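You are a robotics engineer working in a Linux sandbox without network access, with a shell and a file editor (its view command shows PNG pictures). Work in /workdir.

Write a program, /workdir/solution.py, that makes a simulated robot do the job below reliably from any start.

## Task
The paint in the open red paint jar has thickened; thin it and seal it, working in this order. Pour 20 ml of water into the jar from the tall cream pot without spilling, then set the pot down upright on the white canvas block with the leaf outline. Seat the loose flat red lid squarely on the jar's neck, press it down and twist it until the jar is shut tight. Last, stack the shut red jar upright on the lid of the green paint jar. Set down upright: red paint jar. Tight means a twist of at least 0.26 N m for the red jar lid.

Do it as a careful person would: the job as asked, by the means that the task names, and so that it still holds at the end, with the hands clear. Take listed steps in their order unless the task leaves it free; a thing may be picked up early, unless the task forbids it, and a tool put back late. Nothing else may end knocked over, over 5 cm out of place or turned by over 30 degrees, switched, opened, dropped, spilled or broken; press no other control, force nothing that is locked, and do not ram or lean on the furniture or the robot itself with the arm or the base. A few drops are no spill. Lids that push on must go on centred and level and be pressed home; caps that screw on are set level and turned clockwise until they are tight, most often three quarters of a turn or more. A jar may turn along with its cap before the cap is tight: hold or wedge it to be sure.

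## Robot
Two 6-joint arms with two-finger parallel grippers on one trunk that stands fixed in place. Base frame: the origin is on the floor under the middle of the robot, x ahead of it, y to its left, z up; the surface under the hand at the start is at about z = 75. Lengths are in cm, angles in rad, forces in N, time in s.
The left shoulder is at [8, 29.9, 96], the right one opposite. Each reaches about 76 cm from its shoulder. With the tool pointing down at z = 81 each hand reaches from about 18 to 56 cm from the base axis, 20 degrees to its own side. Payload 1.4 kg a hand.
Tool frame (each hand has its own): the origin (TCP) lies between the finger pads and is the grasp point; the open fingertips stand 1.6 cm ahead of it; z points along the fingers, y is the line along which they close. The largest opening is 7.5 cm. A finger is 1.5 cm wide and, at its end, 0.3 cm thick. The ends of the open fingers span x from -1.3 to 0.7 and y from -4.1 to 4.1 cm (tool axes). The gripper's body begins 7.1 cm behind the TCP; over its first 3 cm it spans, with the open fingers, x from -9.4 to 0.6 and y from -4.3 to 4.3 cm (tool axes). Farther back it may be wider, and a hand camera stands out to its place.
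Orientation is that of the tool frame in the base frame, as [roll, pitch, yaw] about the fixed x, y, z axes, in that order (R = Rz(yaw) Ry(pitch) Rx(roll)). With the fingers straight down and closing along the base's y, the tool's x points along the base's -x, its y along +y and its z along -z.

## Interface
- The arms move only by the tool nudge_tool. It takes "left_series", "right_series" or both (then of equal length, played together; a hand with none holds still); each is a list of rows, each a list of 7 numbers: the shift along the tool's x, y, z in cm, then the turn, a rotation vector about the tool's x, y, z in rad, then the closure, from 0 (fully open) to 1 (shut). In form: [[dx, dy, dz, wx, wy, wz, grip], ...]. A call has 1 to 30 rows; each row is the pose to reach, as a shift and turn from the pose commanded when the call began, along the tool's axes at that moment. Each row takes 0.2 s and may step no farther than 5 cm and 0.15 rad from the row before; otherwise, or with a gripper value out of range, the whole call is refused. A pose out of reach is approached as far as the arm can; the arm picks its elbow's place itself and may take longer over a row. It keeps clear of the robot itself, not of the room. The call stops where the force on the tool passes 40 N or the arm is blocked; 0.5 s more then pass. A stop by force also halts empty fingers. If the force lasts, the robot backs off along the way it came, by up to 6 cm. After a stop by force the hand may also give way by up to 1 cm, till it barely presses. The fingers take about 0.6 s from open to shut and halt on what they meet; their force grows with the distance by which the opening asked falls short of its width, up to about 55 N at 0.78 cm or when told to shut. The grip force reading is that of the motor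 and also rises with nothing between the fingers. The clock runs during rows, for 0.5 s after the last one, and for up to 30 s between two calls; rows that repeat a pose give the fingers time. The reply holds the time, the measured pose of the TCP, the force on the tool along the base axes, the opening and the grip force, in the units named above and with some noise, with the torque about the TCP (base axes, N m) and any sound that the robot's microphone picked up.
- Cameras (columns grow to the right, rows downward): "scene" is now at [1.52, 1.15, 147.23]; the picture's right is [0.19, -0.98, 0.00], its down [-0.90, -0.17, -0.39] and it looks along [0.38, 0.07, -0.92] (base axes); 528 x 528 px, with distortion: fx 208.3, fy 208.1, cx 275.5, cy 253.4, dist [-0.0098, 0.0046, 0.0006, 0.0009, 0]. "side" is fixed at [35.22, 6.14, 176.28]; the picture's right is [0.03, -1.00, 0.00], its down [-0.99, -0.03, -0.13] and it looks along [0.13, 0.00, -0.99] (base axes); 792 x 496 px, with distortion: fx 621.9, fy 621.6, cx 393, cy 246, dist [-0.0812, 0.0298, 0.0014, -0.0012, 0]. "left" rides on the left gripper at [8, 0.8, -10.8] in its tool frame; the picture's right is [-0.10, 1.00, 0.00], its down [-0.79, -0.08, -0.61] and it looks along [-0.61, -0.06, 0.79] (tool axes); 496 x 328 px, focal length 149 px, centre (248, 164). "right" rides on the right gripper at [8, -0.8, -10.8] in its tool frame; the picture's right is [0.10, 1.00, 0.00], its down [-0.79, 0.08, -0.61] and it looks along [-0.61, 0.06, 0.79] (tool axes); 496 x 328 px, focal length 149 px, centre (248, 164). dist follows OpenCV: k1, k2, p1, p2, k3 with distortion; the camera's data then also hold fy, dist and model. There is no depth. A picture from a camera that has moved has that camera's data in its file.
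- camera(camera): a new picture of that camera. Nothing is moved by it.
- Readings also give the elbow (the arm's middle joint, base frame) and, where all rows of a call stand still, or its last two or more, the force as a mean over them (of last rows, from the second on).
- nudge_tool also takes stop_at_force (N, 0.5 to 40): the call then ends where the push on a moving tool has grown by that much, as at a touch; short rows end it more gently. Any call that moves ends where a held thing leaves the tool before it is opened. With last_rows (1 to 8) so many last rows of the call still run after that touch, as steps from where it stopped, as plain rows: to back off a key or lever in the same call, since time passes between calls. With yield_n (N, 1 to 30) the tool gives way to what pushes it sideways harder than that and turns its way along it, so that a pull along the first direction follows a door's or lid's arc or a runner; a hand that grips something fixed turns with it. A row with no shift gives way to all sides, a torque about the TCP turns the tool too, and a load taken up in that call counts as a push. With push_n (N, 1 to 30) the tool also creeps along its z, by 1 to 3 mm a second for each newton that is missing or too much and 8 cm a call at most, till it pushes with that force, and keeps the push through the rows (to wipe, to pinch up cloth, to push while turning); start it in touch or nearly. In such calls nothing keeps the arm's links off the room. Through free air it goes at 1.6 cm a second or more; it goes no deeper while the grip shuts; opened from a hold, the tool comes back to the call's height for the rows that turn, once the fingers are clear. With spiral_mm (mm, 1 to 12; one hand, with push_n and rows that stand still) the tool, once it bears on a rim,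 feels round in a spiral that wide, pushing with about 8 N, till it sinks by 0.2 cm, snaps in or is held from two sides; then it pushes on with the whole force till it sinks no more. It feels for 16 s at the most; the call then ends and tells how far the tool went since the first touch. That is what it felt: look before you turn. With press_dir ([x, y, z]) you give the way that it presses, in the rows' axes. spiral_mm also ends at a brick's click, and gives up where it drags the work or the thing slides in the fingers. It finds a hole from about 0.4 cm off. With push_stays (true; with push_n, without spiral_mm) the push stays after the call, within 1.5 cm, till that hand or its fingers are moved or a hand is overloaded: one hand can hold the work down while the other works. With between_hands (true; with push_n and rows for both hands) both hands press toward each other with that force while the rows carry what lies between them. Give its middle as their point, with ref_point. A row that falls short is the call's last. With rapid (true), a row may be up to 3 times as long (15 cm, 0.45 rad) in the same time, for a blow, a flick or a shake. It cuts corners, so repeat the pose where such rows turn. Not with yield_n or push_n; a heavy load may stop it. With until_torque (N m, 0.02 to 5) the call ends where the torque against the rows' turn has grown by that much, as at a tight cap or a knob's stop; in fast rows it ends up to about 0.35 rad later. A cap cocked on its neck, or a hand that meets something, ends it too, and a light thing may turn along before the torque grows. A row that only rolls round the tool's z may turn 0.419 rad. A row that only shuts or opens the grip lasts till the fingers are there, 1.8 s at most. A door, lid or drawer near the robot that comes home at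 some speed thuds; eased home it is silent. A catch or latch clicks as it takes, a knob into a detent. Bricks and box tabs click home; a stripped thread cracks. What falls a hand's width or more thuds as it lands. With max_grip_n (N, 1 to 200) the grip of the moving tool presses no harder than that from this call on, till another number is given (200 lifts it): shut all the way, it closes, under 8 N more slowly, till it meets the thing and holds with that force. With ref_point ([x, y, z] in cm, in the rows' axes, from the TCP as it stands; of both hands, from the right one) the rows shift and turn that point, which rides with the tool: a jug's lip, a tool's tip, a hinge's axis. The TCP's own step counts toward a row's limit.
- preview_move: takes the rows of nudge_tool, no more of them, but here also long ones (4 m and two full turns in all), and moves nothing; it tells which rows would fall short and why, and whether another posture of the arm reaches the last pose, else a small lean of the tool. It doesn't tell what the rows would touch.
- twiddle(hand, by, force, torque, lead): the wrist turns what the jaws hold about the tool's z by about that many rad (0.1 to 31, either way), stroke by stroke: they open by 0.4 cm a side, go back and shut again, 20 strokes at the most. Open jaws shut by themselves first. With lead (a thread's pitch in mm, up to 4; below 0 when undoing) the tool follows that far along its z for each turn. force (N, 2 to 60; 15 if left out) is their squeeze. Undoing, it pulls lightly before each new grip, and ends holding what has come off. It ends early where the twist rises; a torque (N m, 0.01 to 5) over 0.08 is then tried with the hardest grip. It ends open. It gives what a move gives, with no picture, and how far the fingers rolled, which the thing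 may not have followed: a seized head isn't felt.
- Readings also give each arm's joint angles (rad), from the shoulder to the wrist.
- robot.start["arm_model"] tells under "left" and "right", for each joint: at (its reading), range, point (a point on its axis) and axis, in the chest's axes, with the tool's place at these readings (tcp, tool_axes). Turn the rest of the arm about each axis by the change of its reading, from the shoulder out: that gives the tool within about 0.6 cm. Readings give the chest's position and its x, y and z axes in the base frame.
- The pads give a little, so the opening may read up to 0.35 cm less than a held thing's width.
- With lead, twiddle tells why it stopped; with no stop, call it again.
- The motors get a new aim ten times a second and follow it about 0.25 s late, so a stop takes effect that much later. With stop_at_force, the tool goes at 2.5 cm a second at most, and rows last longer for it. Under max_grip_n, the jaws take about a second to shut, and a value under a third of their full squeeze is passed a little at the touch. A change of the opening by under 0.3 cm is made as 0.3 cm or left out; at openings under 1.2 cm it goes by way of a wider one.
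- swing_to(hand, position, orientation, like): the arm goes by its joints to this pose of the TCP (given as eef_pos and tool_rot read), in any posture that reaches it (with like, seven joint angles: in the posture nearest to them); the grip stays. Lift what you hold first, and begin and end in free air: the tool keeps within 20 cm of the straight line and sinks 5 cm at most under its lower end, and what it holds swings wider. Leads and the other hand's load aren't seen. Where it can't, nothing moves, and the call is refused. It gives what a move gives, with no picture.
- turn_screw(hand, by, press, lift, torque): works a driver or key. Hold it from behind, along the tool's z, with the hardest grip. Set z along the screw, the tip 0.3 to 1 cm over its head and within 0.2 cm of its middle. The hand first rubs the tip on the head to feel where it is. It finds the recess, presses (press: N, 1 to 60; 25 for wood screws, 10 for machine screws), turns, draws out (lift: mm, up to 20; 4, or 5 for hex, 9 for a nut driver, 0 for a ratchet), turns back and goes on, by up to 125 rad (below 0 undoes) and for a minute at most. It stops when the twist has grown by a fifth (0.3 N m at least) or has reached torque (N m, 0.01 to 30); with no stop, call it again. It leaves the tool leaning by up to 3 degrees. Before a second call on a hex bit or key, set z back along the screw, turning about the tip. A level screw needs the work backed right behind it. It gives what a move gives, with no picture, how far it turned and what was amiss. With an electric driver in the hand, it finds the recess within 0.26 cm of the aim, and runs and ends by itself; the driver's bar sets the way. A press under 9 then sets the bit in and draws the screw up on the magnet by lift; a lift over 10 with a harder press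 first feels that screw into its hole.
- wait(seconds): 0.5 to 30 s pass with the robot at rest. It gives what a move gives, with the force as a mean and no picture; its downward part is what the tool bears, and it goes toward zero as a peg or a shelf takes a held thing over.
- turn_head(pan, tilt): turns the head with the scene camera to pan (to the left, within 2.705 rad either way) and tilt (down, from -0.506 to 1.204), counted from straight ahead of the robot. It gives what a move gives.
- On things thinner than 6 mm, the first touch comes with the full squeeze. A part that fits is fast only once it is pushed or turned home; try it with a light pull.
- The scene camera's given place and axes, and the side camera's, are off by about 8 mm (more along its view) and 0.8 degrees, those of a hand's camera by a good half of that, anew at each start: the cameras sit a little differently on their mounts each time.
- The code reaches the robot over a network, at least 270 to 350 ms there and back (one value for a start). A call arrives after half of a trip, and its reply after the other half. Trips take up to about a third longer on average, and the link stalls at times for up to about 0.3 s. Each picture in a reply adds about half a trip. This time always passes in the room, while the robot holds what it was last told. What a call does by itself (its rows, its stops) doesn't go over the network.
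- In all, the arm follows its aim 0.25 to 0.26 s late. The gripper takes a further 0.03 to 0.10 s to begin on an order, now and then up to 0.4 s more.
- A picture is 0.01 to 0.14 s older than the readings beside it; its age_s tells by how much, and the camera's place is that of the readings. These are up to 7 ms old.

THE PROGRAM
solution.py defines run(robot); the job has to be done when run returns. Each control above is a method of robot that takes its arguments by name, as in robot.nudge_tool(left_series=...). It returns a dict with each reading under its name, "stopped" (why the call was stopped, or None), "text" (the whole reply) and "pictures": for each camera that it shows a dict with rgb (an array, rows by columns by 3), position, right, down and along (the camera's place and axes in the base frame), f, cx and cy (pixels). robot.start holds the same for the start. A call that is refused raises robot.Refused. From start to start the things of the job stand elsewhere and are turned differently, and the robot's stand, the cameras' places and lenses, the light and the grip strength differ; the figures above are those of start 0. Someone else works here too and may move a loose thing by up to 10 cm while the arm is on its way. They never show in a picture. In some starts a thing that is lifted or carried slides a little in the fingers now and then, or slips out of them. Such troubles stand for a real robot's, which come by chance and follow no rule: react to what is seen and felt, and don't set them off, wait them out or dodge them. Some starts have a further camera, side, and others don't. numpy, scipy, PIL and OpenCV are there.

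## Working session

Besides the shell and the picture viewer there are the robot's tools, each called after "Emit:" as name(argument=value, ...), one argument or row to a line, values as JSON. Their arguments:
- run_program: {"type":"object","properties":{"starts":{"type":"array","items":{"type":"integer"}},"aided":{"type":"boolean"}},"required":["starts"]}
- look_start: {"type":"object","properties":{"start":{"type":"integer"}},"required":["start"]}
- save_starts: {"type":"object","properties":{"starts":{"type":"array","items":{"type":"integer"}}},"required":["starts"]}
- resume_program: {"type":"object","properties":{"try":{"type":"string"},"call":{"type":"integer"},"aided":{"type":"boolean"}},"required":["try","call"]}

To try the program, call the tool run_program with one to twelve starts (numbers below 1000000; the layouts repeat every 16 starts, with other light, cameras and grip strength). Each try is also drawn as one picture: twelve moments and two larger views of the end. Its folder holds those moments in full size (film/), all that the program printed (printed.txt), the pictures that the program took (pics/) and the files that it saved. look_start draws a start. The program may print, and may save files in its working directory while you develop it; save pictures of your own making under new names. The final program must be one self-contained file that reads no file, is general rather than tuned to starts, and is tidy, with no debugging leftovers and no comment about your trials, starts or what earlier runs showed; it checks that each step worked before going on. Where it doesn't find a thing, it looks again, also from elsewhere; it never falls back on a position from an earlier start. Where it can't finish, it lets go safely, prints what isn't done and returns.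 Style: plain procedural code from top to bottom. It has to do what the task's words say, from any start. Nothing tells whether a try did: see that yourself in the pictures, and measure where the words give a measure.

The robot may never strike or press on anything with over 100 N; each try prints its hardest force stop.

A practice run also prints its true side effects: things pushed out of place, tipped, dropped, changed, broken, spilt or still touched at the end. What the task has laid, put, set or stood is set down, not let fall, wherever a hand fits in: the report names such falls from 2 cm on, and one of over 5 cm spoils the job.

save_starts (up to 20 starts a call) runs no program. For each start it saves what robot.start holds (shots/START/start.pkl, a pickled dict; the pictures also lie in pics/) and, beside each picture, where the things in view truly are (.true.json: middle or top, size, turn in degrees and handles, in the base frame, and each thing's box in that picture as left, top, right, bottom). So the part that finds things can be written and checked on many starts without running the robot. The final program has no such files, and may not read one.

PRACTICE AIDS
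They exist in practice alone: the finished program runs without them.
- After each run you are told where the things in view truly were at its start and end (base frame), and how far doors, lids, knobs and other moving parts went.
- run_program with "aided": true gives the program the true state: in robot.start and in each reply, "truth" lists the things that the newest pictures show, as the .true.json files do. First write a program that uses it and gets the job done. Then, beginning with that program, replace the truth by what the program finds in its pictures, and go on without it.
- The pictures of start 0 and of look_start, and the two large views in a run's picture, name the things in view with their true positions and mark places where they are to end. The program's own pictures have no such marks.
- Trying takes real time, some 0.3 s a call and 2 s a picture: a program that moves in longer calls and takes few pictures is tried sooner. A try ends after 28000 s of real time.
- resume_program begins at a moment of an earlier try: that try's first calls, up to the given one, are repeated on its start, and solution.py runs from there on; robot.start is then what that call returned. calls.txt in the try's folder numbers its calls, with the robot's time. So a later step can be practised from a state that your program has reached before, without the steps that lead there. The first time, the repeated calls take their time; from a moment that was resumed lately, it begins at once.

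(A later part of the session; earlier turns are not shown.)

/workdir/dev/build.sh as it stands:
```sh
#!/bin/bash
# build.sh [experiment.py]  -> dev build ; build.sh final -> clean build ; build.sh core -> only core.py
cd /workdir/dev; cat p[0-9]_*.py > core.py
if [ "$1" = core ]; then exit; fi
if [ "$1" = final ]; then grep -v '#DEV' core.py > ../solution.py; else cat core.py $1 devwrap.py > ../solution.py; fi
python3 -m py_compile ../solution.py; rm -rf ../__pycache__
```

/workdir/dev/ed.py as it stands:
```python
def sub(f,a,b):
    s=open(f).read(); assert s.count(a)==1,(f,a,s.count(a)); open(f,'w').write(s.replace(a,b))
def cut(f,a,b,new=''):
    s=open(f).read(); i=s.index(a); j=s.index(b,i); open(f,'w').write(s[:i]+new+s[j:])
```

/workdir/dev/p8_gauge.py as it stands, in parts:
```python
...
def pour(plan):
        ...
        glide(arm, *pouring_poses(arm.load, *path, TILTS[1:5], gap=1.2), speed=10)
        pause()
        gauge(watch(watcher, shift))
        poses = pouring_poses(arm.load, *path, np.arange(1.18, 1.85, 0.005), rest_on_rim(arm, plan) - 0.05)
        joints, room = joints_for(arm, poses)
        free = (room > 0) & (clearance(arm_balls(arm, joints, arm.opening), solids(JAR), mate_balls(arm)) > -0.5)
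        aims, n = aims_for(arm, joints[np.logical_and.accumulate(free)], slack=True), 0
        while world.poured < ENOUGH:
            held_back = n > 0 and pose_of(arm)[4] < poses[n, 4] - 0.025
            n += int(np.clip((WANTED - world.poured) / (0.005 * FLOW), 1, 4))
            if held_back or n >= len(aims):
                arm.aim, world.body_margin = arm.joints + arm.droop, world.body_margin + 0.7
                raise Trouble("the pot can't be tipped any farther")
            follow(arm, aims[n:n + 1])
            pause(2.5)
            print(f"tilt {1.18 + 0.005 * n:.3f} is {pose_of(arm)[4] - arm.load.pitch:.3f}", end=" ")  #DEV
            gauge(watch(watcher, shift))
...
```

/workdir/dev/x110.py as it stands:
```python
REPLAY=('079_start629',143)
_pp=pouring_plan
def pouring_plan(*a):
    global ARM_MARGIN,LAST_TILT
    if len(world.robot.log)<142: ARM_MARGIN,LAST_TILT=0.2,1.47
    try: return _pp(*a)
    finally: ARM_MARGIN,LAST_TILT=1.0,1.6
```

Emit:
resume_program(
  try="079_start629",
  call=143,
  aided=true,
)

```text
start 629: the program crashed; ended at 294 s after 0 calls; force stops 0; side effects: brush pot tipped; brush pot is still touched; picture: runs/080_start629/film.png
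truly, at the start (base frame, cm): brush pot middle [43.2, -9.7, 80.0], turned 160.0 degrees; red paint jar middle [46.5, 13.8, 78.0], turned -79.0 degrees; leaf canvas block middle [49.4, -25.4, 75.8], turned -2.0 degrees; green paint jar middle [67.8, -3.0, 78.0], turned -45.0 degrees; red jar lid middle [46.8, 5.0, 75.7], turned 180.0 degrees; green jar lid middle [67.8, -3.0, 80.6], turned -45.0 degrees
truly, at the end (base frame, cm): brush pot middle [43.0, 19.9, 83.6], turned 153.0 degrees; red paint jar middle [43.0, 13.9, 78.0], turned -111.0 degrees; leaf canvas block middle [49.4, -25.4, 75.8], turned -2.0 degrees; green paint jar middle [67.8, -3.0, 78.0], turned -45.0 degrees; red jar lid middle [46.8, 5.0, 75.7], turned 180.0 degrees; green jar lid middle [67.8, -3.0, 80.6], turned -45.0 degrees; yellow jar lid middle [77.8, -4.2, 80.6], turned -36.0 degrees; yellow paint jar middle [77.8, -4.2, 78.0], turned -36.0 degrees; flower canvas block middle [84.0, 18.0, 75.8], turned -87.0 degrees; blue round brush middle [77.5, 37.0, 75.5], turned -175.0 degrees; red round brush middle [77.3, 41.1, 75.5], turned -175.0 degrees; sponge middle [58.0, 52.0, 76.6]; juice cup middle [68.6, -26.0, 79.9], turned 180.0 degrees; black round brush middle [77.1, 45.2, 75.5], turned -175.0 degrees; rinse bowl middle [94.0, -0.5, 78.1], turned 180.0 degrees
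Traceback (most recent call last):
  File "solution.py", line 1728, in run
    try: _main(rec)
         ~~~~~^^^^^
  File "solution.py", line 1653, in run
    step()
    ~~~~^^
  File "solution.py", line 1564, in thin_paint
    check_canvas()
    ~~~~~~~~~~~~^^
  File "solution.py", line 1535, in check_canvas
    if not may_show_leaf(sight(nearest_arms(CANVAS.foot)[0], CANVAS), CANVAS):
                         ~~~~~^^^^^^^^^^^^^^^^^^^^^^^^^^^^^^^^^^^^^^
  File "solution.py", line 771, in sight
    view = look(arm.name)
  File "solution.py", line 333, in look
    return make_view(camera, world.robot.camera(camera=camera)["pictures"][camera])
                             ~~~~~~~~~~~~~~~~~~~~~~~~~~~~~~~~~~~~~~~~~~~~~^^^^^^^^
KeyError: 'right'
```

```bash
cd /workdir/dev && echo "def check_canvas(): pass" >> x110.py; cat x0.py x110.py > xx.py; ./build.sh xx.py
```

```text
(no output)
```

Emit:
resume_program(
  try="079_start629",
  call=143,
  aided=true,
)

```text
start 629: the program ran to its end; ended at 978 s after 320 calls; force stops 0; side effects: none; picture: runs/081_start629/film.png
truly, at the start (base frame, cm): brush pot middle [43.2, -9.7, 80.0], turned 160.0 degrees; red paint jar middle [46.5, 13.8, 78.0], turned -79.0 degrees; leaf canvas block middle [49.4, -25.4, 75.8], turned -2.0 degrees; green paint jar middle [67.8, -3.0, 78.0], turned -45.0 degrees; red jar lid middle [46.8, 5.0, 75.7], turned 180.0 degrees; green jar lid middle [67.8, -3.0, 80.6], turned -45.0 degrees
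truly, at the end (base frame, cm): brush pot middle [50.2, -25.1, 81.6], turned 138.0 degrees; red paint jar middle [68.0, -3.0, 84.3], turned 37.0 degrees; leaf canvas block middle [49.4, -25.4, 75.8], turned -2.0 degrees; green paint jar middle [67.8, -3.0, 78.0], turned -45.0 degrees; sponge middle [58.0, 52.0, 76.6]
truly, parts that move: bottle side tripod leg turns from 0 (shut) to 72 (open) degrees: -0 at the start, -0 to -0 on the way, -0 at the end; camera swivel turns from -90 (shut) to 90 (open) degrees: -0 at the start, -0 to -0 on the way, -0 at the end; camera head turns from -30 (shut) to 30 (open) degrees: -0 at the start, -0 to -0 on the way, -0 at the end
#147 the pot can't be tipped any farther
#308 poured 21 ml
#420 the lid is tight: 0.73 N m read
#463 done
```

```bash
cd /workdir/dev && cut -c1-170 ../runs/081_start629/debug.txt | sed -n 1,75p; cat chk.py
```

```text
#143 (5.4/1.6) #143 level 1.92 poured 3.1
#145 tilt 1.360 is 1.333 #146 (4.4/2.4) #146 level 1.90 poured 2.7
#147 the pot can't be tipped any farther
#157 set down pot: [0.14 0.08 0.08 0.01 0.01]
#167 sight red jar [43.14 13.81 75.  ] moved [0.14 0.48 0.  ] score 0.48
#170 sight red jar [42.98 13.65 75.  ] moved [-0.16 -0.16  0.  ] score 0.49
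#170 plan right p0.55 [38  4 75] False h 2.27 sw 0.4 side 1.57 bare -0.39
#174 sight red jar [43.18 13.75 75.  ] moved [0.2 0.1 0. ] score 0.39
#193 set down red jar: [-0.13  0.06 -0.03  0.    0.  ]
#199 sight red jar [37.86  4.22 75.  ] moved [-0.14  0.22  0.  ] score 0.55
#202 sight red jar [37.6   3.96 75.  ] moved [-0.26 -0.26  0.  ] score 0.52
#202 plan right p0.55 [37.6   3.96 75.  ] True h 2.27 sw 0.4 side 1.32 bare 1.30
#206 sight red jar [37.68  4.28 75.  ] moved [0.08 0.32 0.  ] score 0.59
#210 sight pot [43.43 -9.96 75.  ] moved [ 0.08 -0.12  0.  ] score 0.95
#212 wood on pot 0.00
#222 pot drop -0.40 score 4.94
#224 pot drop -0.32 score 3.44
#230 ring -0.10 -0.40 0.35 0.64
#231 pot drop -0.28 score 5.54
#234 (4.3/2.0) #234 level 1.94 poured 3.7
#237 gap 0.38 #238 gap -0.07 #239 gap -0.10 #240 gap -0.10 #241 gap -0.10 #242 gap -0.10 #243 gap -0.07 #244 gap -0.10 #246 tilt 1.200 is 1.191 #247 (3.2/1.9) #247 level 
#249 tilt 1.220 is 1.208 #250 (3.0/2.1) #250 level 1.93 poured 3.3
#252 tilt 1.240 is 1.231 #253 (2.8/1.9) #253 level 1.91 poured 2.9
#255 tilt 1.260 is 1.251 #256 (2.9/1.9) #256 level 1.92 poured 3.2
#258 tilt 1.280 is 1.274 #259 (2.8/1.8) #259 level 1.91 poured 2.9
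#261 tilt 1.300 is 1.294 #262 (2.6/1.7) #262 level 1.91 poured 2.9
#264 tilt 1.320 is 1.314 #265 (2.9/1.8) #265 level 1.89 poured 2.4
#267 tilt 1.340 is 1.329 #268 (2.9/1.8) #268 level 1.88 poured 2.2
#270 tilt 1.360 is 1.355 #271 (2.9/1.8) #271 level 1.89 poured 2.4
#273 tilt 1.380 is 1.369 #274 (3.0/0.9) #274 level 2.15 poured 8.8
#276 tilt 1.400 is 1.392 #277 (3.3/0.8) #277 level 2.40 poured 14.6
#279 tilt 1.410 is 1.400 #280 (3.3/1.1) #280 level 2.44 poured 15.8
#282 (3.2/1.2) #282 level 2.43 poured 15.5
#284 tilt 1.415 is 1.410 #285 (3.9/1.2) #285 level 2.51 poured 17.3
#287 (3.8/0.9) #287 level 2.52 poured 17.5
#289 tilt 1.420 is 1.411 #290 (4.1/1.3) #290 level 2.51 poured 17.4
#292 (4.1/1.4) #292 level 2.52 poured 17.6
#294 tilt 1.425 is 1.411 #295 (4.0/1.3) #295 level 2.51 poured 17.4
#297 (3.8/1.2) #297 level 2.53 poured 17.8
#299 tilt 1.430 is 1.419 #300 (3.7/1.5) #300 level 2.54 poured 18.1
#302 (3.1/1.4) #302 level 2.54 poured 18.1
#304 tilt 1.435 is 1.424 #305 (4.5/1.1) #305 level 2.66 poured 21.0
#307 (4.4/0.9) #307 level 2.68 poured 21.3
#308 poured 21 ml
#313 wood on leaf canvas 0.00
#315 set down pot: [-0.11  0.18 -0.14  0.   -0.  ]
#321 sight pot [ 49.93 -25.45  76.25] moved [ 0.26  0.22 -0.35] score 0.91
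#321 pot on canvas at [-0.26 -0.22  1.6 ]
#326 sight red lid [46.87  4.79 75.  ] moved [-0.3   0.18  0.  ] score 0.82
#328 wood on red lid 0.00
#338 sight red jar [37.52  4.16 75.  ] moved [-0.16 -0.12  0.  ] score 0.72
#338 lid in hand [-0.   -0.    1.99] [-0.12  0.    1.99] 0.63
#345 touch [ 0.22 -0.18 -0.21]
#346 mouth [0.1 0.1 0. ] off [0.71 0.65 6.  ] 0.35
#352 touch [ 0.13 -0.08 -0.01]
#358 touch [ 0.27 -0.19  0.03]
#364 touch [ 0.12  0.12 -0.72]
#367 twisted: [-0.06 -0.31 -0.11  0.01 -0.  ] T [-0.03  0.12  0.06] F [ 3.  -2.2  8.4]
#368 meeting [46.59 13.47 84.  ] [46.59 13.47 85.7   0.87  0.1 ]
#398 turned 1.26 twist 0.27
#400 turned 1.32 twist 0.34
#402 turned 1.38 twist 0.38
#404 turned 1.44 twist 0.40
#414 turned 0.14 twist 0.46
#416 turned 0.20 twist 0.47
#418 turned 0.26 twist 0.73
#420 the lid is tight: 0.73 N m read
#431 set down red jar: [ 0.11 -0.09  0.06  0.    0.  ]
#439 sight red jar [48.28 12.04 75.  ] moved [0.28 0.04 0.  ] score 0.85
#451 sight green jar [68.19 -3.85 75.  ] moved [ 0.8  -0.56  0.  ] score 0.74
#456 set down red jar: [-0.23  0.13 -0.33  0.01  0.01]
#462 sight red jar [68.41 -3.85 81.3 ] moved [0.22 0.   0.  ] score 0.83
#462 stacked off by [0.22 0.   6.3 ]
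#463 done
#463 cpu 45
# before/after close-ups of the jar, and the last hand picture, of final-build runs
import sys,glob,json,cv2,numpy as np,re
cols=[]
for d in sorted(sum([glob.glob(f'../runs/{a}*') for a in sys.argv[1:]],[])):
    G={}
    for f in sorted(glob.glob(d+'/pics/*_[lr]*.json')):
        G.setdefault((f.split('_')[-1],)+tuple(np.round(np.array(json.load(open(f))['position'])/2)),[]).append(f[:-4]+'png')
    g=max(G.values(),key=len); a,b=[cv2.imread(f) for f in (g[1],g[-1])]
    x=a.astype(float)+8; red=((np.log(x[...,2]/x[...,1])>.45)&(x[...,0]>.7*x[...,1])).astype(np.uint8); red[200:]=0
    n,l,st,c=cv2.connectedComponentsWithStats(cv2.morphologyEx(red,cv2.MORPH_OPEN,np.ones((3,3)))); up=(b[...,2].astype(float)-a[...,2]>15)&(a.max(2)<110); sc=[(st[i,4]>150)*(up&(cv2.dilate((l==i).astype(np.uint8),np.ones((13,3)))>0)&(l!=i)).sum()/st[i,2] for i in range(1,n)]; c=c[1+np.argmax(sc)]+(0,8)
    ims=[cv2.resize(cv2.getRectSubPix(i,(130,90),tuple(c)),(260,180),interpolation=cv2.INTER_CUBIC)[::-1,::-1].copy() for i in (a,b)]
    ml=re.findall(r'poured (\d+)',open(d+'/printed.txt').read())
    cv2.putText(ims[0],d.split('start')[1],(2,18),0,.6,(255,0,0),2); cv2.putText(ims[1],','.join(ml)+' ml',(2,18),0,.6,(255,0,0),2)
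    cols.append(np.vstack(ims))
while len(cols)%6: cols.append(cols[0]*0)
cv2.imwrite('m.png',np.vstack([np.hstack(cols[i:i+6]) for i in range(0,len(cols),6)]))
```

View /workdir/runs/081_start629/film.png

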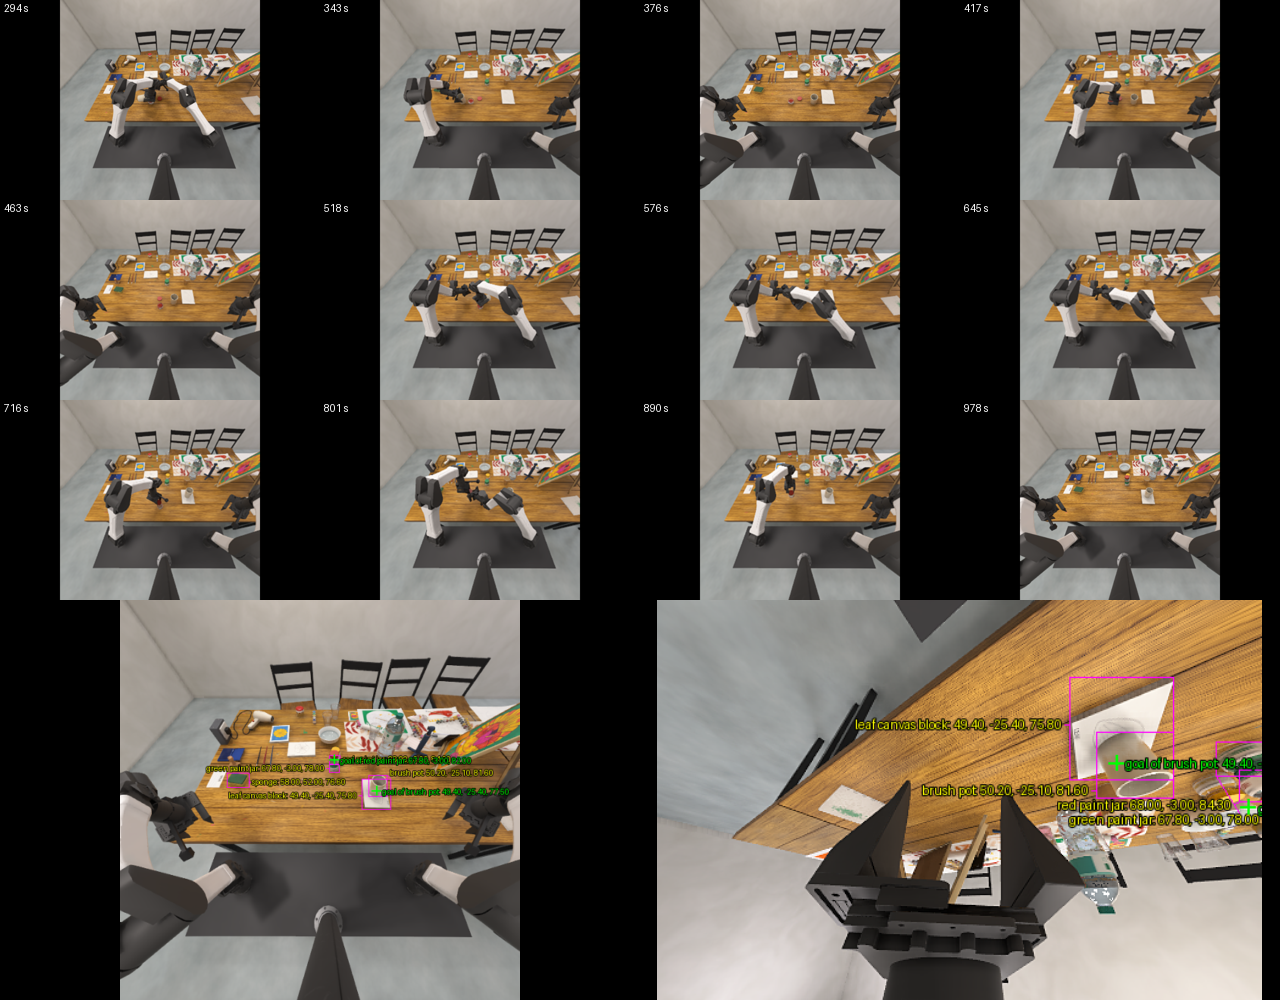

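```bash
cd /workdir/dev && python3 - <<'E'
from ed import *
sub('p8_gauge.py',"poses[n, 4] - 0.025","poses[n, 4] - 0.03")
E
./build.sh final; cp ../solution.py bak/final_082.py; diff ../runs/063_start716/solution.py ../solution.py; awk 'length>120' ../solution.py | wc -l; python3 -c "import ast;ast.parse(open('/workdir/solution.py').read())"
```

```text
266c266
<     if room[1:].min() < -0.03:
---
>     if room[1:].min() < min(0, room[0]) - 0.03:
1148a1149
> LAST_TILT = 1.6                             # about where the pot runs dry
1183c1184,1185
<         others = arm_balls(pourer, joints_for(pourer, poses[n])[0], load.width, load) + (0, 0, 0, ARM_MARGIN)
---
>         sweep = joints_for(pourer, pouring_poses(load, foot, headings[n], swings[n], np.r_[TILTS, LAST_TILT]))[0]
>         others = arm_balls(pourer, sweep, load.width, load) + (0, 0, 0, ARM_MARGIN + 0.8 + world.body_margin)
1315a1318
>             held_back = n > 0 and pose_of(arm)[4] < poses[n, 4] - 0.03
1317,1318c1320,1322
<             if n >= len(aims):
<                 raise Trouble("no more water comes from the pot")
---
>             if held_back or n >= len(aims):
>                 arm.aim, world.body_margin = arm.joints + arm.droop, world.body_margin + 0.7
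>                 raise Trouble("the pot can't be tipped any farther")
0
```

Emit:
run_program(
  starts=[800,801,802,803,804,805,806,807,808,809,810,811],
)

```text
start 800: the program ran to its end; ended at 702 s after 348 calls; force stops 0; side effects: none; picture: runs/082_start800/film.png
truly, at the start (base frame, cm): brush pot middle [50.1, 9.2, 80.0], turned -2.0 degrees; red paint jar middle [53.0, 31.9, 78.0], turned -171.0 degrees; leaf canvas block middle [42.8, -15.1, 75.8], turned 84.0 degrees; green paint jar middle [63.0, 11.8, 78.0], turned -45.0 degrees; red jar lid middle [42.0, 19.8, 75.7], turned -180.0 degrees; juice cup middle [73.6, -16.0, 79.9], turned 180.0 degrees; green jar lid middle [63.0, 11.8, 80.6], turned -45.0 degrees; water bottle middle [83.2, -25.6, 89.4], turned 158.0 degrees
truly, at the end (base frame, cm): brush pot middle [43.9, -14.8, 81.6], turned -31.0 degrees; red paint jar middle [63.6, 11.8, 84.3], turned 130.0 degrees; leaf canvas block middle [42.8, -15.1, 75.8], turned 84.0 degrees; green paint jar middle [63.0, 11.8, 78.0], turned -45.0 degrees
calibration: 91 pairs of pictures agree within 0.57 px
poured 20 ml
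the lid is tight: 0.70 N m read
done

start 801: the program ran to its end; ended at 499 s after 255 calls; force stops 0; side effects: none; picture: runs/082_start801/film.png
truly, at the start (base frame, cm): brush pot middle [30.3, -20.0, 80.0], turned -130.0 degrees; red paint jar middle [41.3, -1.4, 78.0], turned 88.0 degrees; leaf canvas block middle [18.9, -45.2, 75.8], turned -121.0 degrees; green paint jar middle [37.4, -27.5, 78.0], turned -90.0 degrees; green jar lid middle [37.4, -27.5, 80.6], turned -90.0 degrees; yellow jar lid middle [43.6, -35.4, 80.6], turned -81.0 degrees; yellow paint jar middle [43.6, -35.4, 78.0], turned -81.0 degrees; red jar lid middle [28.2, -7.0, 75.7], turned 135.0 degrees; juice cup middle [37.2, -59.9, 79.9], turned 135.0 degrees
truly, at the end (base frame, cm): brush pot middle [18.4, -48.5, 81.6], turned 104.0 degrees; red paint jar middle [37.3, -27.6, 84.3], turned -80.0 degrees; leaf canvas block middle [18.9, -45.2, 75.8], turned -122.0 degrees; green paint jar middle [37.4, -27.5, 78.0], turned -90.0 degrees; red jar lid middle [37.3, -27.6, 87.0], turned 165.0 degrees; green jar lid middle [37.4, -27.5, 80.6], turned -90.0 degrees; juice cup middle [37.2, -59.9, 79.9], turned 135.0 degrees; yellow jar lid middle [43.6, -35.4, 80.6], turned -81.0 degrees; yellow paint jar middle [43.6, -35.4, 78.0], turned -81.0 degrees; green bottle cap middle [37.2, -73.4, 103.3], turned 113.0 degrees; water bottle middle [37.2, -73.4, 89.4], turned 113.0 degrees
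truly, parts that move: bottle side tripod leg turns from 0 (shut) to 72 (open) degrees: -0 at the start, -0 to -0 on the way, -0 at the end; camera swivel turns from -90 (shut) to 90 (open) degrees: -0 at the start, -0 to -0 on the way, -0 at the end; camera head turns from -30 (shut) to 30 (open) degrees: -0 at the start, -0 to -0 on the way, -0 at the end; front tripod leg turns from 0 (shut) to 72 (open) degrees: -0 at the start, -0 to -0 on the way, -0 at the end
calibration: 90 pairs of pictures agree within 0.52 px
poured 19 ml
the lid is tight: 0.65 N m read
done

start 802: the program ran to its end; ended at 712 s after 363 calls; force stops 0; side effects: none; picture: runs/082_start802/film.png
truly, at the start (base frame, cm): brush pot middle [43.5, -4.1, 80.0], turned 79.0 degrees; red paint jar middle [46.0, 14.7, 78.0], turned -15.0 degrees; leaf canvas block middle [39.4, -16.4, 75.8], turned -179.0 degrees; green paint jar middle [61.8, -3.0, 78.0], turned -45.0 degrees; red jar lid middle [40.8, 5.0, 75.7], turned 180.0 degrees; green jar lid middle [61.8, -3.0, 80.6], turned -45.0 degrees
truly, at the end (base frame, cm): brush pot middle [38.8, -16.9, 81.6], turned 109.0 degrees; red paint jar middle [61.6, -3.4, 84.3], turned -171.0 degrees; leaf canvas block middle [39.4, -16.4, 75.8], turned -179.0 degrees; green paint jar middle [61.8, -3.0, 78.0], turned -45.0 degrees; sponge middle [53.0, 52.0, 76.6]
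calibration: 89 pairs of pictures agree within 0.53 px
poured 20 ml
the lid is tight: 0.86 N m read
done

start 803: the program ran to its end; ended at 723 s after 358 calls; force stops 0; side effects: none; picture: runs/082_start803/film.png
truly, at the start (base frame, cm): brush pot middle [40.4, 2.7, 80.0], turned -126.0 degrees; red paint jar middle [38.9, 24.0, 78.0], turned 12.0 degrees; leaf canvas block middle [40.0, -16.9, 75.8], turned -168.0 degrees; green paint jar middle [59.6, 7.0, 78.0], turned -45.0 degrees; red jar lid middle [38.6, 15.0, 75.7], turned 180.0 degrees; green jar lid middle [59.6, 7.0, 80.6], turned -45.0 degrees; juice cup middle [63.6, -16.0, 79.9], turned 180.0 degrees
truly, at the end (base frame, cm): brush pot middle [40.2, -16.8, 81.6], turned -117.0 degrees; red paint jar middle [59.9, 6.8, 84.3], turned -175.0 degrees; leaf canvas block middle [40.0, -16.9, 75.8], turned -168.0 degrees; green paint jar middle [59.6, 7.0, 78.0], turned -45.0 degrees; sponge middle [53.0, 62.0, 76.6]; framed basket painting middle [60.6, -64.3, 101.9], turned 144.0 degrees
truly, parts that move: bottle side tripod leg turns from 0 (shut) to 72 (open) degrees: -0 at the start, -0 to -0 on the way, -0 at the end; camera swivel turns from -90 (shut) to 90 (open) degrees: -0 at the start, -0 to -0 on the way, -0 at the end; camera head turns from -30 (shut) to 30 (open) degrees: -0 at the start, -0 to -0 on the way, -0 at the end
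calibration: 91 pairs of pictures agree within 0.54 px
poured 21 ml
the lid is tight: 0.61 N m read
done

start 804: the program ran to its end; ended at 362 s after 151 calls; force stops 0; side effects: none; picture: runs/082_start804/film.png
truly, at the start (base frame, cm): brush pot middle [50.0, -11.3, 80.0], turned 180.0 degrees; red paint jar middle [50.8, -2.9, 78.0], turned -106.0 degrees; leaf canvas block middle [52.6, -31.5, 75.8], turned 122.0 degrees; green paint jar middle [63.0, -5.3, 78.0], turned -45.0 degrees; red jar lid middle [42.0, 2.7, 75.7], turned 180.0 degrees; green jar lid middle [63.0, -5.3, 80.6], turned -45.0 degrees
truly, at the end (base frame, cm): brush pot middle [50.0, -11.3, 80.0], turned 180.0 degrees; red paint jar middle [50.8, -2.9, 78.0], turned -106.0 degrees; leaf canvas block middle [52.6, -31.5, 75.8], turned 122.0 degrees; green paint jar middle [63.0, -5.3, 78.0], turned -45.0 degrees
truly, parts that move: camera head turns from -30 (shut) to 30 (open) degrees: -0 at the start, -0 to -0 on the way, -0 at the end
calibration: 91 pairs of pictures agree within 0.58 px
no hand can bring the red jar to [36 -4 75]
no hand can bring the red jar to [36 -4 75]
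no hand can bring the red jar to [34  2 75]
no hand can bring the red jar to [36 -4 75]
no hand can bring the red jar to [36 -4 75]
no hand can bring the red jar to [36 -4 75]
no hand can bring the red jar to [34  2 75]
no hand can bring the red jar to [36 -4 75]
not done: pouring 20 ml of water into the red jar; standing the pot on the leaf canvas; shutting the red jar tight; stacking the red jar on the green jar

start 805: the program ran to its end; ended at 644 s after 309 calls; force stops 0; side effects: none; picture: runs/082_start805/film.png
truly, at the start (base frame, cm): brush pot middle [43.2, -9.7, 80.0], turned 160.0 degrees; red paint jar middle [46.5, 13.8, 78.0], turned -78.0 degrees; leaf canvas block middle [49.4, -25.4, 75.8], turned -2.0 degrees; green paint jar middle [67.8, -3.0, 78.0], turned -45.0 degrees; red jar lid middle [46.8, 5.0, 75.7], turned -180.0 degrees
truly, at the end (base frame, cm): brush pot middle [49.2, -25.4, 81.6], turned 139.0 degrees; red paint jar middle [67.9, -3.1, 84.3], turned 83.0 degrees; leaf canvas block middle [49.4, -25.4, 75.8], turned -1.0 degrees; green paint jar middle [67.8, -3.0, 78.0], turned -45.0 degrees; sponge middle [58.0, 52.0, 76.6]
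truly, parts that move: bottle side tripod leg turns from 0 (shut) to 72 (open) degrees: -0 at the start, -0 to -0 on the way, -0 at the end; camera swivel turns from -90 (shut) to 90 (open) degrees: -0 at the start, -0 to -0 on the way, -0 at the end; camera head turns from -30 (shut) to 30 (open) degrees: -0 at the start, -0 to -0 on the way, -0 at the end
calibration: 91 pairs of pictures agree within 0.58 px
poured 20 ml
the lid is tight: 0.77 N m read
done

start 806: the program ran to its end; ended at 733 s after 369 calls; force stops 0; side effects: none; picture: runs/082_start806/film.png
truly, at the start (base frame, cm): brush pot middle [41.8, 7.5, 80.0], turned -167.0 degrees; red paint jar middle [49.6, 34.4, 78.0], turned 130.0 degrees; leaf canvas block middle [46.1, -13.1, 75.8], turned 37.0 degrees; green paint jar middle [58.0, 12.2, 78.0], turned -45.0 degrees; red jar lid middle [37.0, 20.2, 75.7], turned -180.0 degrees; juice cup middle [68.6, -21.0, 79.9], turned 180.0 degrees; water bottle middle [78.2, -30.6, 89.4], turned 158.0 degrees; green jar lid middle [58.0, 12.2, 80.6], turned -45.0 degrees; green bottle cap middle [78.2, -30.6, 103.3], turned 158.0 degrees; bottle side tripod leg middle [77.2, -48.8, 76.3], turned to -0.0 degrees (shut 0.0, open 72.0)
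truly, at the end (base frame, cm): brush pot middle [46.3, -12.9, 81.6], turned 173.0 degrees; red paint jar middle [58.3, 12.0, 84.3], turned -83.0 degrees; leaf canvas block middle [46.1, -13.1, 75.8], turned 37.0 degrees; green paint jar middle [58.0, 12.2, 78.0], turned -45.0 degrees; sponge middle [58.0, 57.0, 76.6]
truly, parts that move: bottle side tripod leg turns from 0 (shut) to 72 (open) degrees: -0 at the start, -0 to -0 on the way, -0 at the end; ink pad lid turns from 0 (shut) to 175 (open) degrees: 175 at the start, 175 to 175 on the way, 175 at the end
calibration: 89 pairs of pictures agree within 0.52 px
poured 23 ml
the level shows 23 ml instead of 20 ml
the lid is tight: 0.63 N m read
the red jar slipped from the left hand
done

start 807: the program ran to its end; ended at 706 s after 373 calls; force stops 0; side effects: none; picture: runs/082_start807/film.png
truly, at the start (base frame, cm): brush pot middle [47.6, -19.7, 80.0], turned 22.0 degrees; red paint jar middle [43.5, 7.5, 78.0], turned 51.0 degrees; leaf canvas block middle [37.4, -36.8, 75.8], turned -58.0 degrees; green paint jar middle [58.0, -10.7, 78.0], turned -45.0 degrees; red jar lid middle [37.0, -2.7, 75.7], turned 180.0 degrees; green jar lid middle [58.0, -10.7, 80.6], turned -45.0 degrees
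truly, at the end (base frame, cm): brush pot middle [37.2, -37.0, 81.6], turned -60.0 degrees; red paint jar middle [58.0, -10.5, 84.3], turned 136.0 degrees; leaf canvas block middle [37.4, -36.8, 75.8], turned -58.0 degrees; green paint jar middle [58.0, -10.7, 78.0], turned -45.0 degrees; sponge middle [58.0, 57.0, 76.6]
truly, parts that move: bottle side tripod leg turns from 0 (shut) to 72 (open) degrees: -0 at the start, -0 to -0 on the way, -0 at the end; camera swivel turns from -90 (shut) to 90 (open) degrees: -0 at the start, -0 to -0 on the way, -0 at the end; camera head turns from -30 (shut) to 30 (open) degrees: -0 at the start, -0 to -0 on the way, -0 at the end; back tripod leg turns from 0 (shut) to 72 (open) degrees: -0 at the start, -0 to -0 on the way, -0 at the end
calibration: 91 pairs of pictures agree within 0.50 px
poured 20 ml
the lid is tight: 0.61 N m read
done

start 808: the program ran to its end; ended at 599 s after 298 calls; force stops 0; side effects: none; picture: runs/082_start808/film.png
truly, at the start (base frame, cm): brush pot middle [31.6, -4.1, 80.0], turned -95.0 degrees; red paint jar middle [41.2, 10.4, 78.0], turned 177.0 degrees; leaf canvas block middle [41.0, -23.9, 75.8], turned -162.0 degrees; green paint jar middle [54.2, 7.0, 78.0], turned -45.0 degrees; red jar lid middle [33.2, 15.0, 75.7], turned -180.0 degrees; green jar lid middle [54.2, 7.0, 80.6], turned -45.0 degrees; yellow jar lid middle [64.2, 5.8, 80.6], turned -36.0 degrees
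truly, at the end (base frame, cm): brush pot middle [41.2, -24.1, 81.6], turned -95.0 degrees; red paint jar middle [54.4, 7.0, 84.3], turned -73.0 degrees; leaf canvas block middle [41.0, -23.9, 75.8], turned -162.0 degrees; green paint jar middle [54.2, 7.0, 78.0], turned -45.0 degrees
calibration: 88 pairs of pictures agree within 0.51 px
poured 20 ml
the lid is tight: 0.64 N m read
done

start 809: the program ran to its end; ended at 1149 s after 570 calls; force stops 0; side effects: jar red tipped; jar red was dropped, not set down; picture: runs/082_start809/film.png
truly, at the start (base frame, cm): brush pot middle [33.3, -2.4, 80.0], turned 160.0 degrees; red paint jar middle [51.6, 23.0, 78.0], turned -49.0 degrees; leaf canvas block middle [37.5, -29.0, 75.8], turned -156.0 degrees; green paint jar middle [54.3, 2.0, 78.0], turned -45.0 degrees; red jar lid middle [33.3, 10.0, 75.7], turned 180.0 degrees; green jar lid middle [54.3, 2.0, 80.6], turned -45.0 degrees; yellow jar lid middle [64.3, 0.8, 80.6], turned -36.0 degrees
truly, at the end (base frame, cm): brush pot middle [37.2, -29.0, 81.6], turned 126.0 degrees; red paint jar middle [-10.6, 73.4, 2.9], turned -162.0 degrees; leaf canvas block middle [37.5, -29.0, 75.8], turned -156.0 degrees; green paint jar middle [54.3, 2.0, 78.0], turned -45.0 degrees; sponge middle [58.0, 57.0, 76.6]
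truly, parts that move: bottle side tripod leg turns from 0 (shut) to 72 (open) degrees: -0 at the start, -0 to -0 on the way, -0 at the end
calibration: 87 pairs of pictures agree within 0.58 px
the red jar slipped from the left hand
poured 19 ml
the lid is tight: 0.60 N m read
the right arm fell short
the right arm fell short
the right hand has no clear way to [ 22. -44.  98.]
the left arm fell short
the left arm fell short
the red jar isn't where it was
not found: red jar
not found: red jar
not found: red jar
not found: red jar
not found: red jar
not done: shutting the red jar tight; stacking the red jar on the green jar

start 810: the program ran to its end; ended at 713 s after 351 calls; force stops 0; side effects: none; picture: runs/082_start810/film.png
truly, at the start (base frame, cm): brush pot middle [40.4, -3.0, 80.0], turned 60.0 degrees; red paint jar middle [43.6, 17.9, 78.0], turned 1.0 degrees; leaf canvas block middle [37.9, -21.8, 75.8], turned -123.0 degrees; green paint jar middle [61.1, 2.0, 78.0], turned -45.0 degrees; juice cup middle [63.6, -21.0, 79.9], turned 180.0 degrees; red jar lid middle [40.1, 10.0, 75.7], turned -180.0 degrees; water bottle middle [73.2, -30.6, 89.4], turned 158.0 degrees; green bottle cap middle [73.2, -30.6, 103.3], turned 158.0 degrees; green jar lid middle [61.1, 2.0, 80.6], turned -45.0 degrees; bottle side tripod leg middle [72.2, -48.8, 76.3], turned to -0.0 degrees (shut 0.0, open 72.0); camera swivel middle [75.1, -52.0, 92.4], turned to -0.0 degrees (shut -90.0, open 90.0); stick camera middle [75.1, -52.1, 83.7], turned 158.0 degrees; camera head middle [75.1, -52.0, 94.7], turned to -0.0 degrees (shut -30.0, open 30.0); pink rinse cup middle [81.9, -41.0, 80.0], turned -180.0 degrees; yellow jar lid middle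 [71.1, 0.8, 80.6], turned -36.0 degrees; back tripod leg middle [74.1, -56.2, 76.3], turned to -0.0 degrees (shut 0.0, open 72.0)
truly, at the end (base frame, cm): brush pot middle [37.9, -22.1, 81.6], turned -6.0 degrees; red paint jar middle [61.0, 1.5, 84.3], turned -92.0 degrees; leaf canvas block middle [37.9, -21.8, 75.8], turned -123.0 degrees; green paint jar middle [61.1, 2.0, 78.0], turned -45.0 degrees; sponge middle [53.0, 57.0, 76.6]
truly, parts that move: bottle side tripod leg turns from 0 (shut) to 72 (open) degrees: -0 at the start, -0 to -0 on the way, -0 at the end; camera swivel turns from -90 (shut) to 90 (open) degrees: -0 at the start, -0 to -0 on the way, -0 at the end; camera head turns from -30 (shut) to 30 (open) degrees: -0 at the start, -0 to -0 on the way, -0 at the end; back tripod leg turns from 0 (shut) to 72 (open) degrees: -0 at the start, -0 to -0 on the way, -0 at the end
calibration: 91 pairs of pictures agree within 0.53 px
the red jar slipped from the left hand
poured 19 ml
the lid is tight: 0.77 N m read
done

start 811: the program ran to its end; ended at 738 s after 366 calls; force stops 0; side effects: none; picture: runs/082_start811/film.png
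truly, at the start (base frame, cm): brush pot middle [41.6, 1.4, 80.0], turned -5.0 degrees; red paint jar middle [45.4, 32.7, 78.0], turned -100.0 degrees; leaf canvas block middle [40.0, -12.0, 75.8], turned -172.0 degrees; green paint jar middle [58.0, 19.4, 78.0], turned -45.0 degrees; red jar lid middle [37.0, 27.4, 75.7], turned -180.0 degrees; juice cup middle [68.6, -21.0, 79.9], turned 180.0 degrees; green jar lid middle [58.0, 19.4, 80.6], turned -45.0 degrees; water bottle middle [78.2, -30.6, 89.4], turned 158.0 degrees; green bottle cap middle [78.2, -30.6, 103.3], turned 158.0 degrees; bottle side tripod leg middle [77.2, -48.8, 76.3], turned to -0.0 degrees (shut 0.0, open 72.0); yellow jar lid middle [68.0, 18.2, 80.6], turned -36.0 degrees
truly, at the end (base frame, cm): brush pot middle [40.4, -11.9, 81.6], turned -23.0 degrees; red paint jar middle [58.2, 19.4, 84.3], turned -71.0 degrees; leaf canvas block middle [40.0, -12.0, 75.8], turned -172.0 degrees; green paint jar middle [58.0, 19.4, 78.0], turned -45.0 degrees; sponge middle [58.0, 57.0, 76.6]
truly, parts that move: bottle side tripod leg turns from 0 (shut) to 72 (open) degrees: -0 at the start, -0 to -0 on the way, -0 at the end; ink pad lid turns from 0 (shut) to 175 (open) degrees: 175 at the start, 175 to 175 on the way, 175 at the end
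calibration: 91 pairs of pictures agree within 0.50 px
poured 19 ml
the lid is tight: 0.65 N m read
done
```

View /workdir/runs/082_start809/film.png

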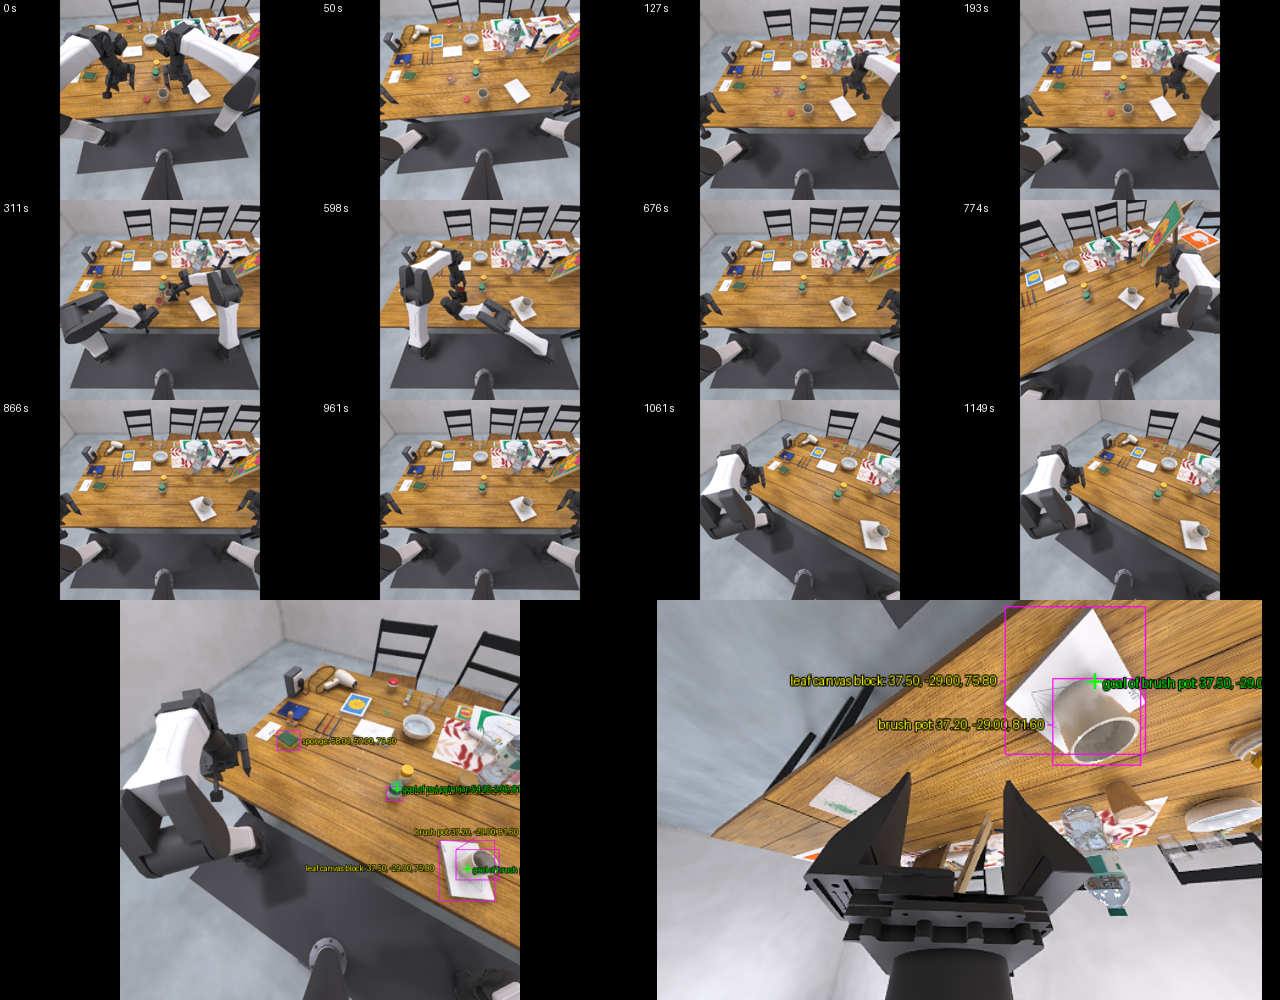

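View /workdir/runs/082_start804/film.png

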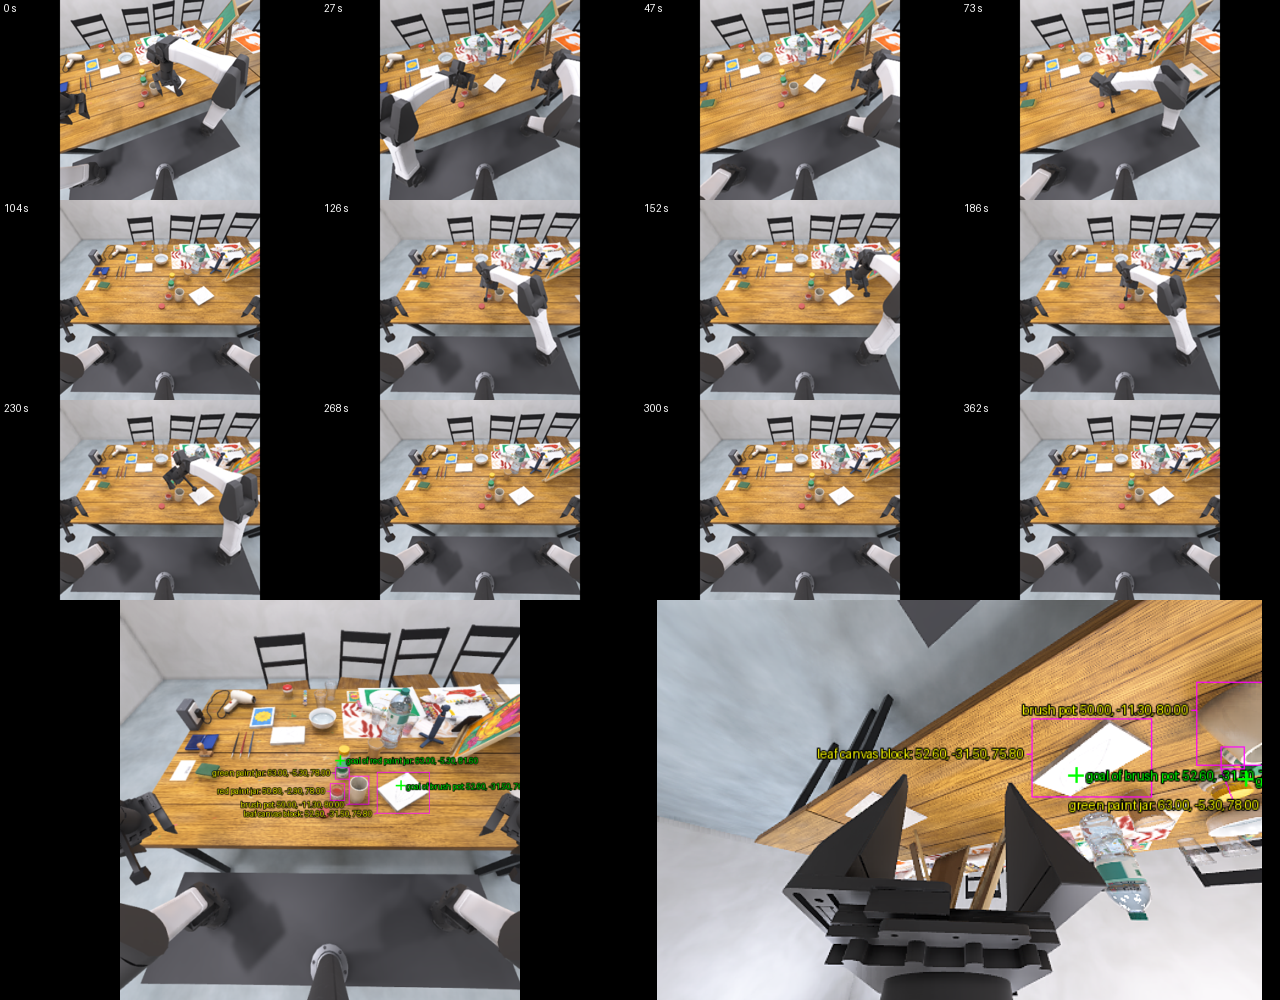

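```bash
cd /workdir/runs/082_start809 && ls; ls pics | tail -70 | grep png | tr '\n' ' '; awk '{printf "%s:%s:%s ", $1,$2,substr($4,1,4)}' calls.txt | tr ' ' '\n' | sed -n 330,470p | tr '\n' ' '
```

```text
calls.txt
film
film.png
pics
printed.txt
solution.py
521_right.png 524_scene.png 526_scene.png 528_scene.png 531_left.png 534_left.png 537_left.png 540_left.png 543_left.png 546_left.png 549_left.png 553_right.png 557_right.png 560_right.png 563_right.png 566_right.png 569_right.png 572_right.png 575_scene.png 577_scene.png 579_scene.png 582_left.png 585_left.png 588_left.png 591_left.png 594_left.png 597_left.png 600_left.png 604_right.png 607_right.png 611_right.png 614_right.png 617_right.png 620_right.png 623_right.png 330:690.6:nudg 331:692.0:wait 332:692.4:came 333:697.3:nudg 334:698.7:wait 335:699.0:came 336:702.6:nudg 337:704.0:wait 338:704.3:came 339:707.6:nudg 340:709.0:wait 341:709.4:came 342:713.7:nudg 343:715.0:wait 344:715.4:came 345:718.3:nudg 346:719.7:wait 347:720.1:came 348:725.2:nudg 349:728.8:nudg 350:730.2:wait 351:730.6:came 352:734.5:nudg 353:735.9:wait 354:736.2:came 355:741.1:nudg 356:742.5:wait 357:742.9:came 358:746.4:nudg 359:747.7:wait 360:748.1:came 361:751.4:nudg 362:752.7:wait 363:753.1:came 364:757.4:nudg 365:758.8:wait 366:759.1:came 367:762.0:nudg 368:763.4:wait 369:763.8:came 370:769.1:nudg 371:770.9:turn 372:771.3:came 373:773.4:turn 374:773.7:came 375:776.0:turn 376:776.4:came 377:780.1:nudg 378:781.4:wait 379:781.8:came 380:785.7:nudg 381:787.0:wait 382:787.4:came 383:792.4:nudg 384:793.7:wait 385:794.1:came 386:797.5:nudg 387:798.9:wait 388:799.3:came 389:802.6:nudg 390:803.9:wait 391:804.3:came 392:808.6:nudg 393:809.9:wait 394:810.3:came 395:813.2:nudg 396:814.6:wait 397:814.9:came 398:820.0:nudg 399:823.7:nudg 400:825.0:wait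 401:825.4:came 402:829.3:nudg 403:830.7:wait 404:831.1:came 405:836.0:nudg 406:837.4:wait 407:837.8:came 408:841.2:nudg 409:842.6:wait 410:843.0:came 411:846.3:nudg 412:847.7:wait 413:848.2:came 414:852.5:nudg 415:853.8:wait 416:854.2:came 417:857.1:nudg 418:858.5:wait 419:858.9:came 420:864.2:nudg 421:866.0:turn 422:866.3:came 423:868.4:turn 424:868.8:came 425:871.0:turn 426:871.4:came 427:875.1:nudg 428:876.5:wait 429:876.8:came 430:880.7:nudg 431:882.1:wait 432:882.4:came 433:887.3:nudg 434:888.7:wait 435:889.0:came 436:892.5:nudg 437:893.9:wait 438:894.3:came 439:897.6:nudg 440:898.9:wait 441:899.3:came 442:903.6:nudg 443:904.9:wait 444:905.3:came 445:908.2:nudg 446:909.6:wait 447:910.0:came 448:915.1:nudg 449:918.8:nudg 450:920.1:wait 451:920.4:came 452:924.4:nudg 453:925.7:wait 454:926.1:came 455:931.1:nudg 456:932.4:wait 457:932.8:came 458:936.2:nudg 459:937.6:wait 460:938.0:came 461:941.4:nudg 462:942.8:wait 463:943.1:came 464:947.4:nudg 465:948.8:wait 466:949.2:came 467:952.1:nudg 468:953.4:wait 469:953.8:came 470:959.3:nudg 
```

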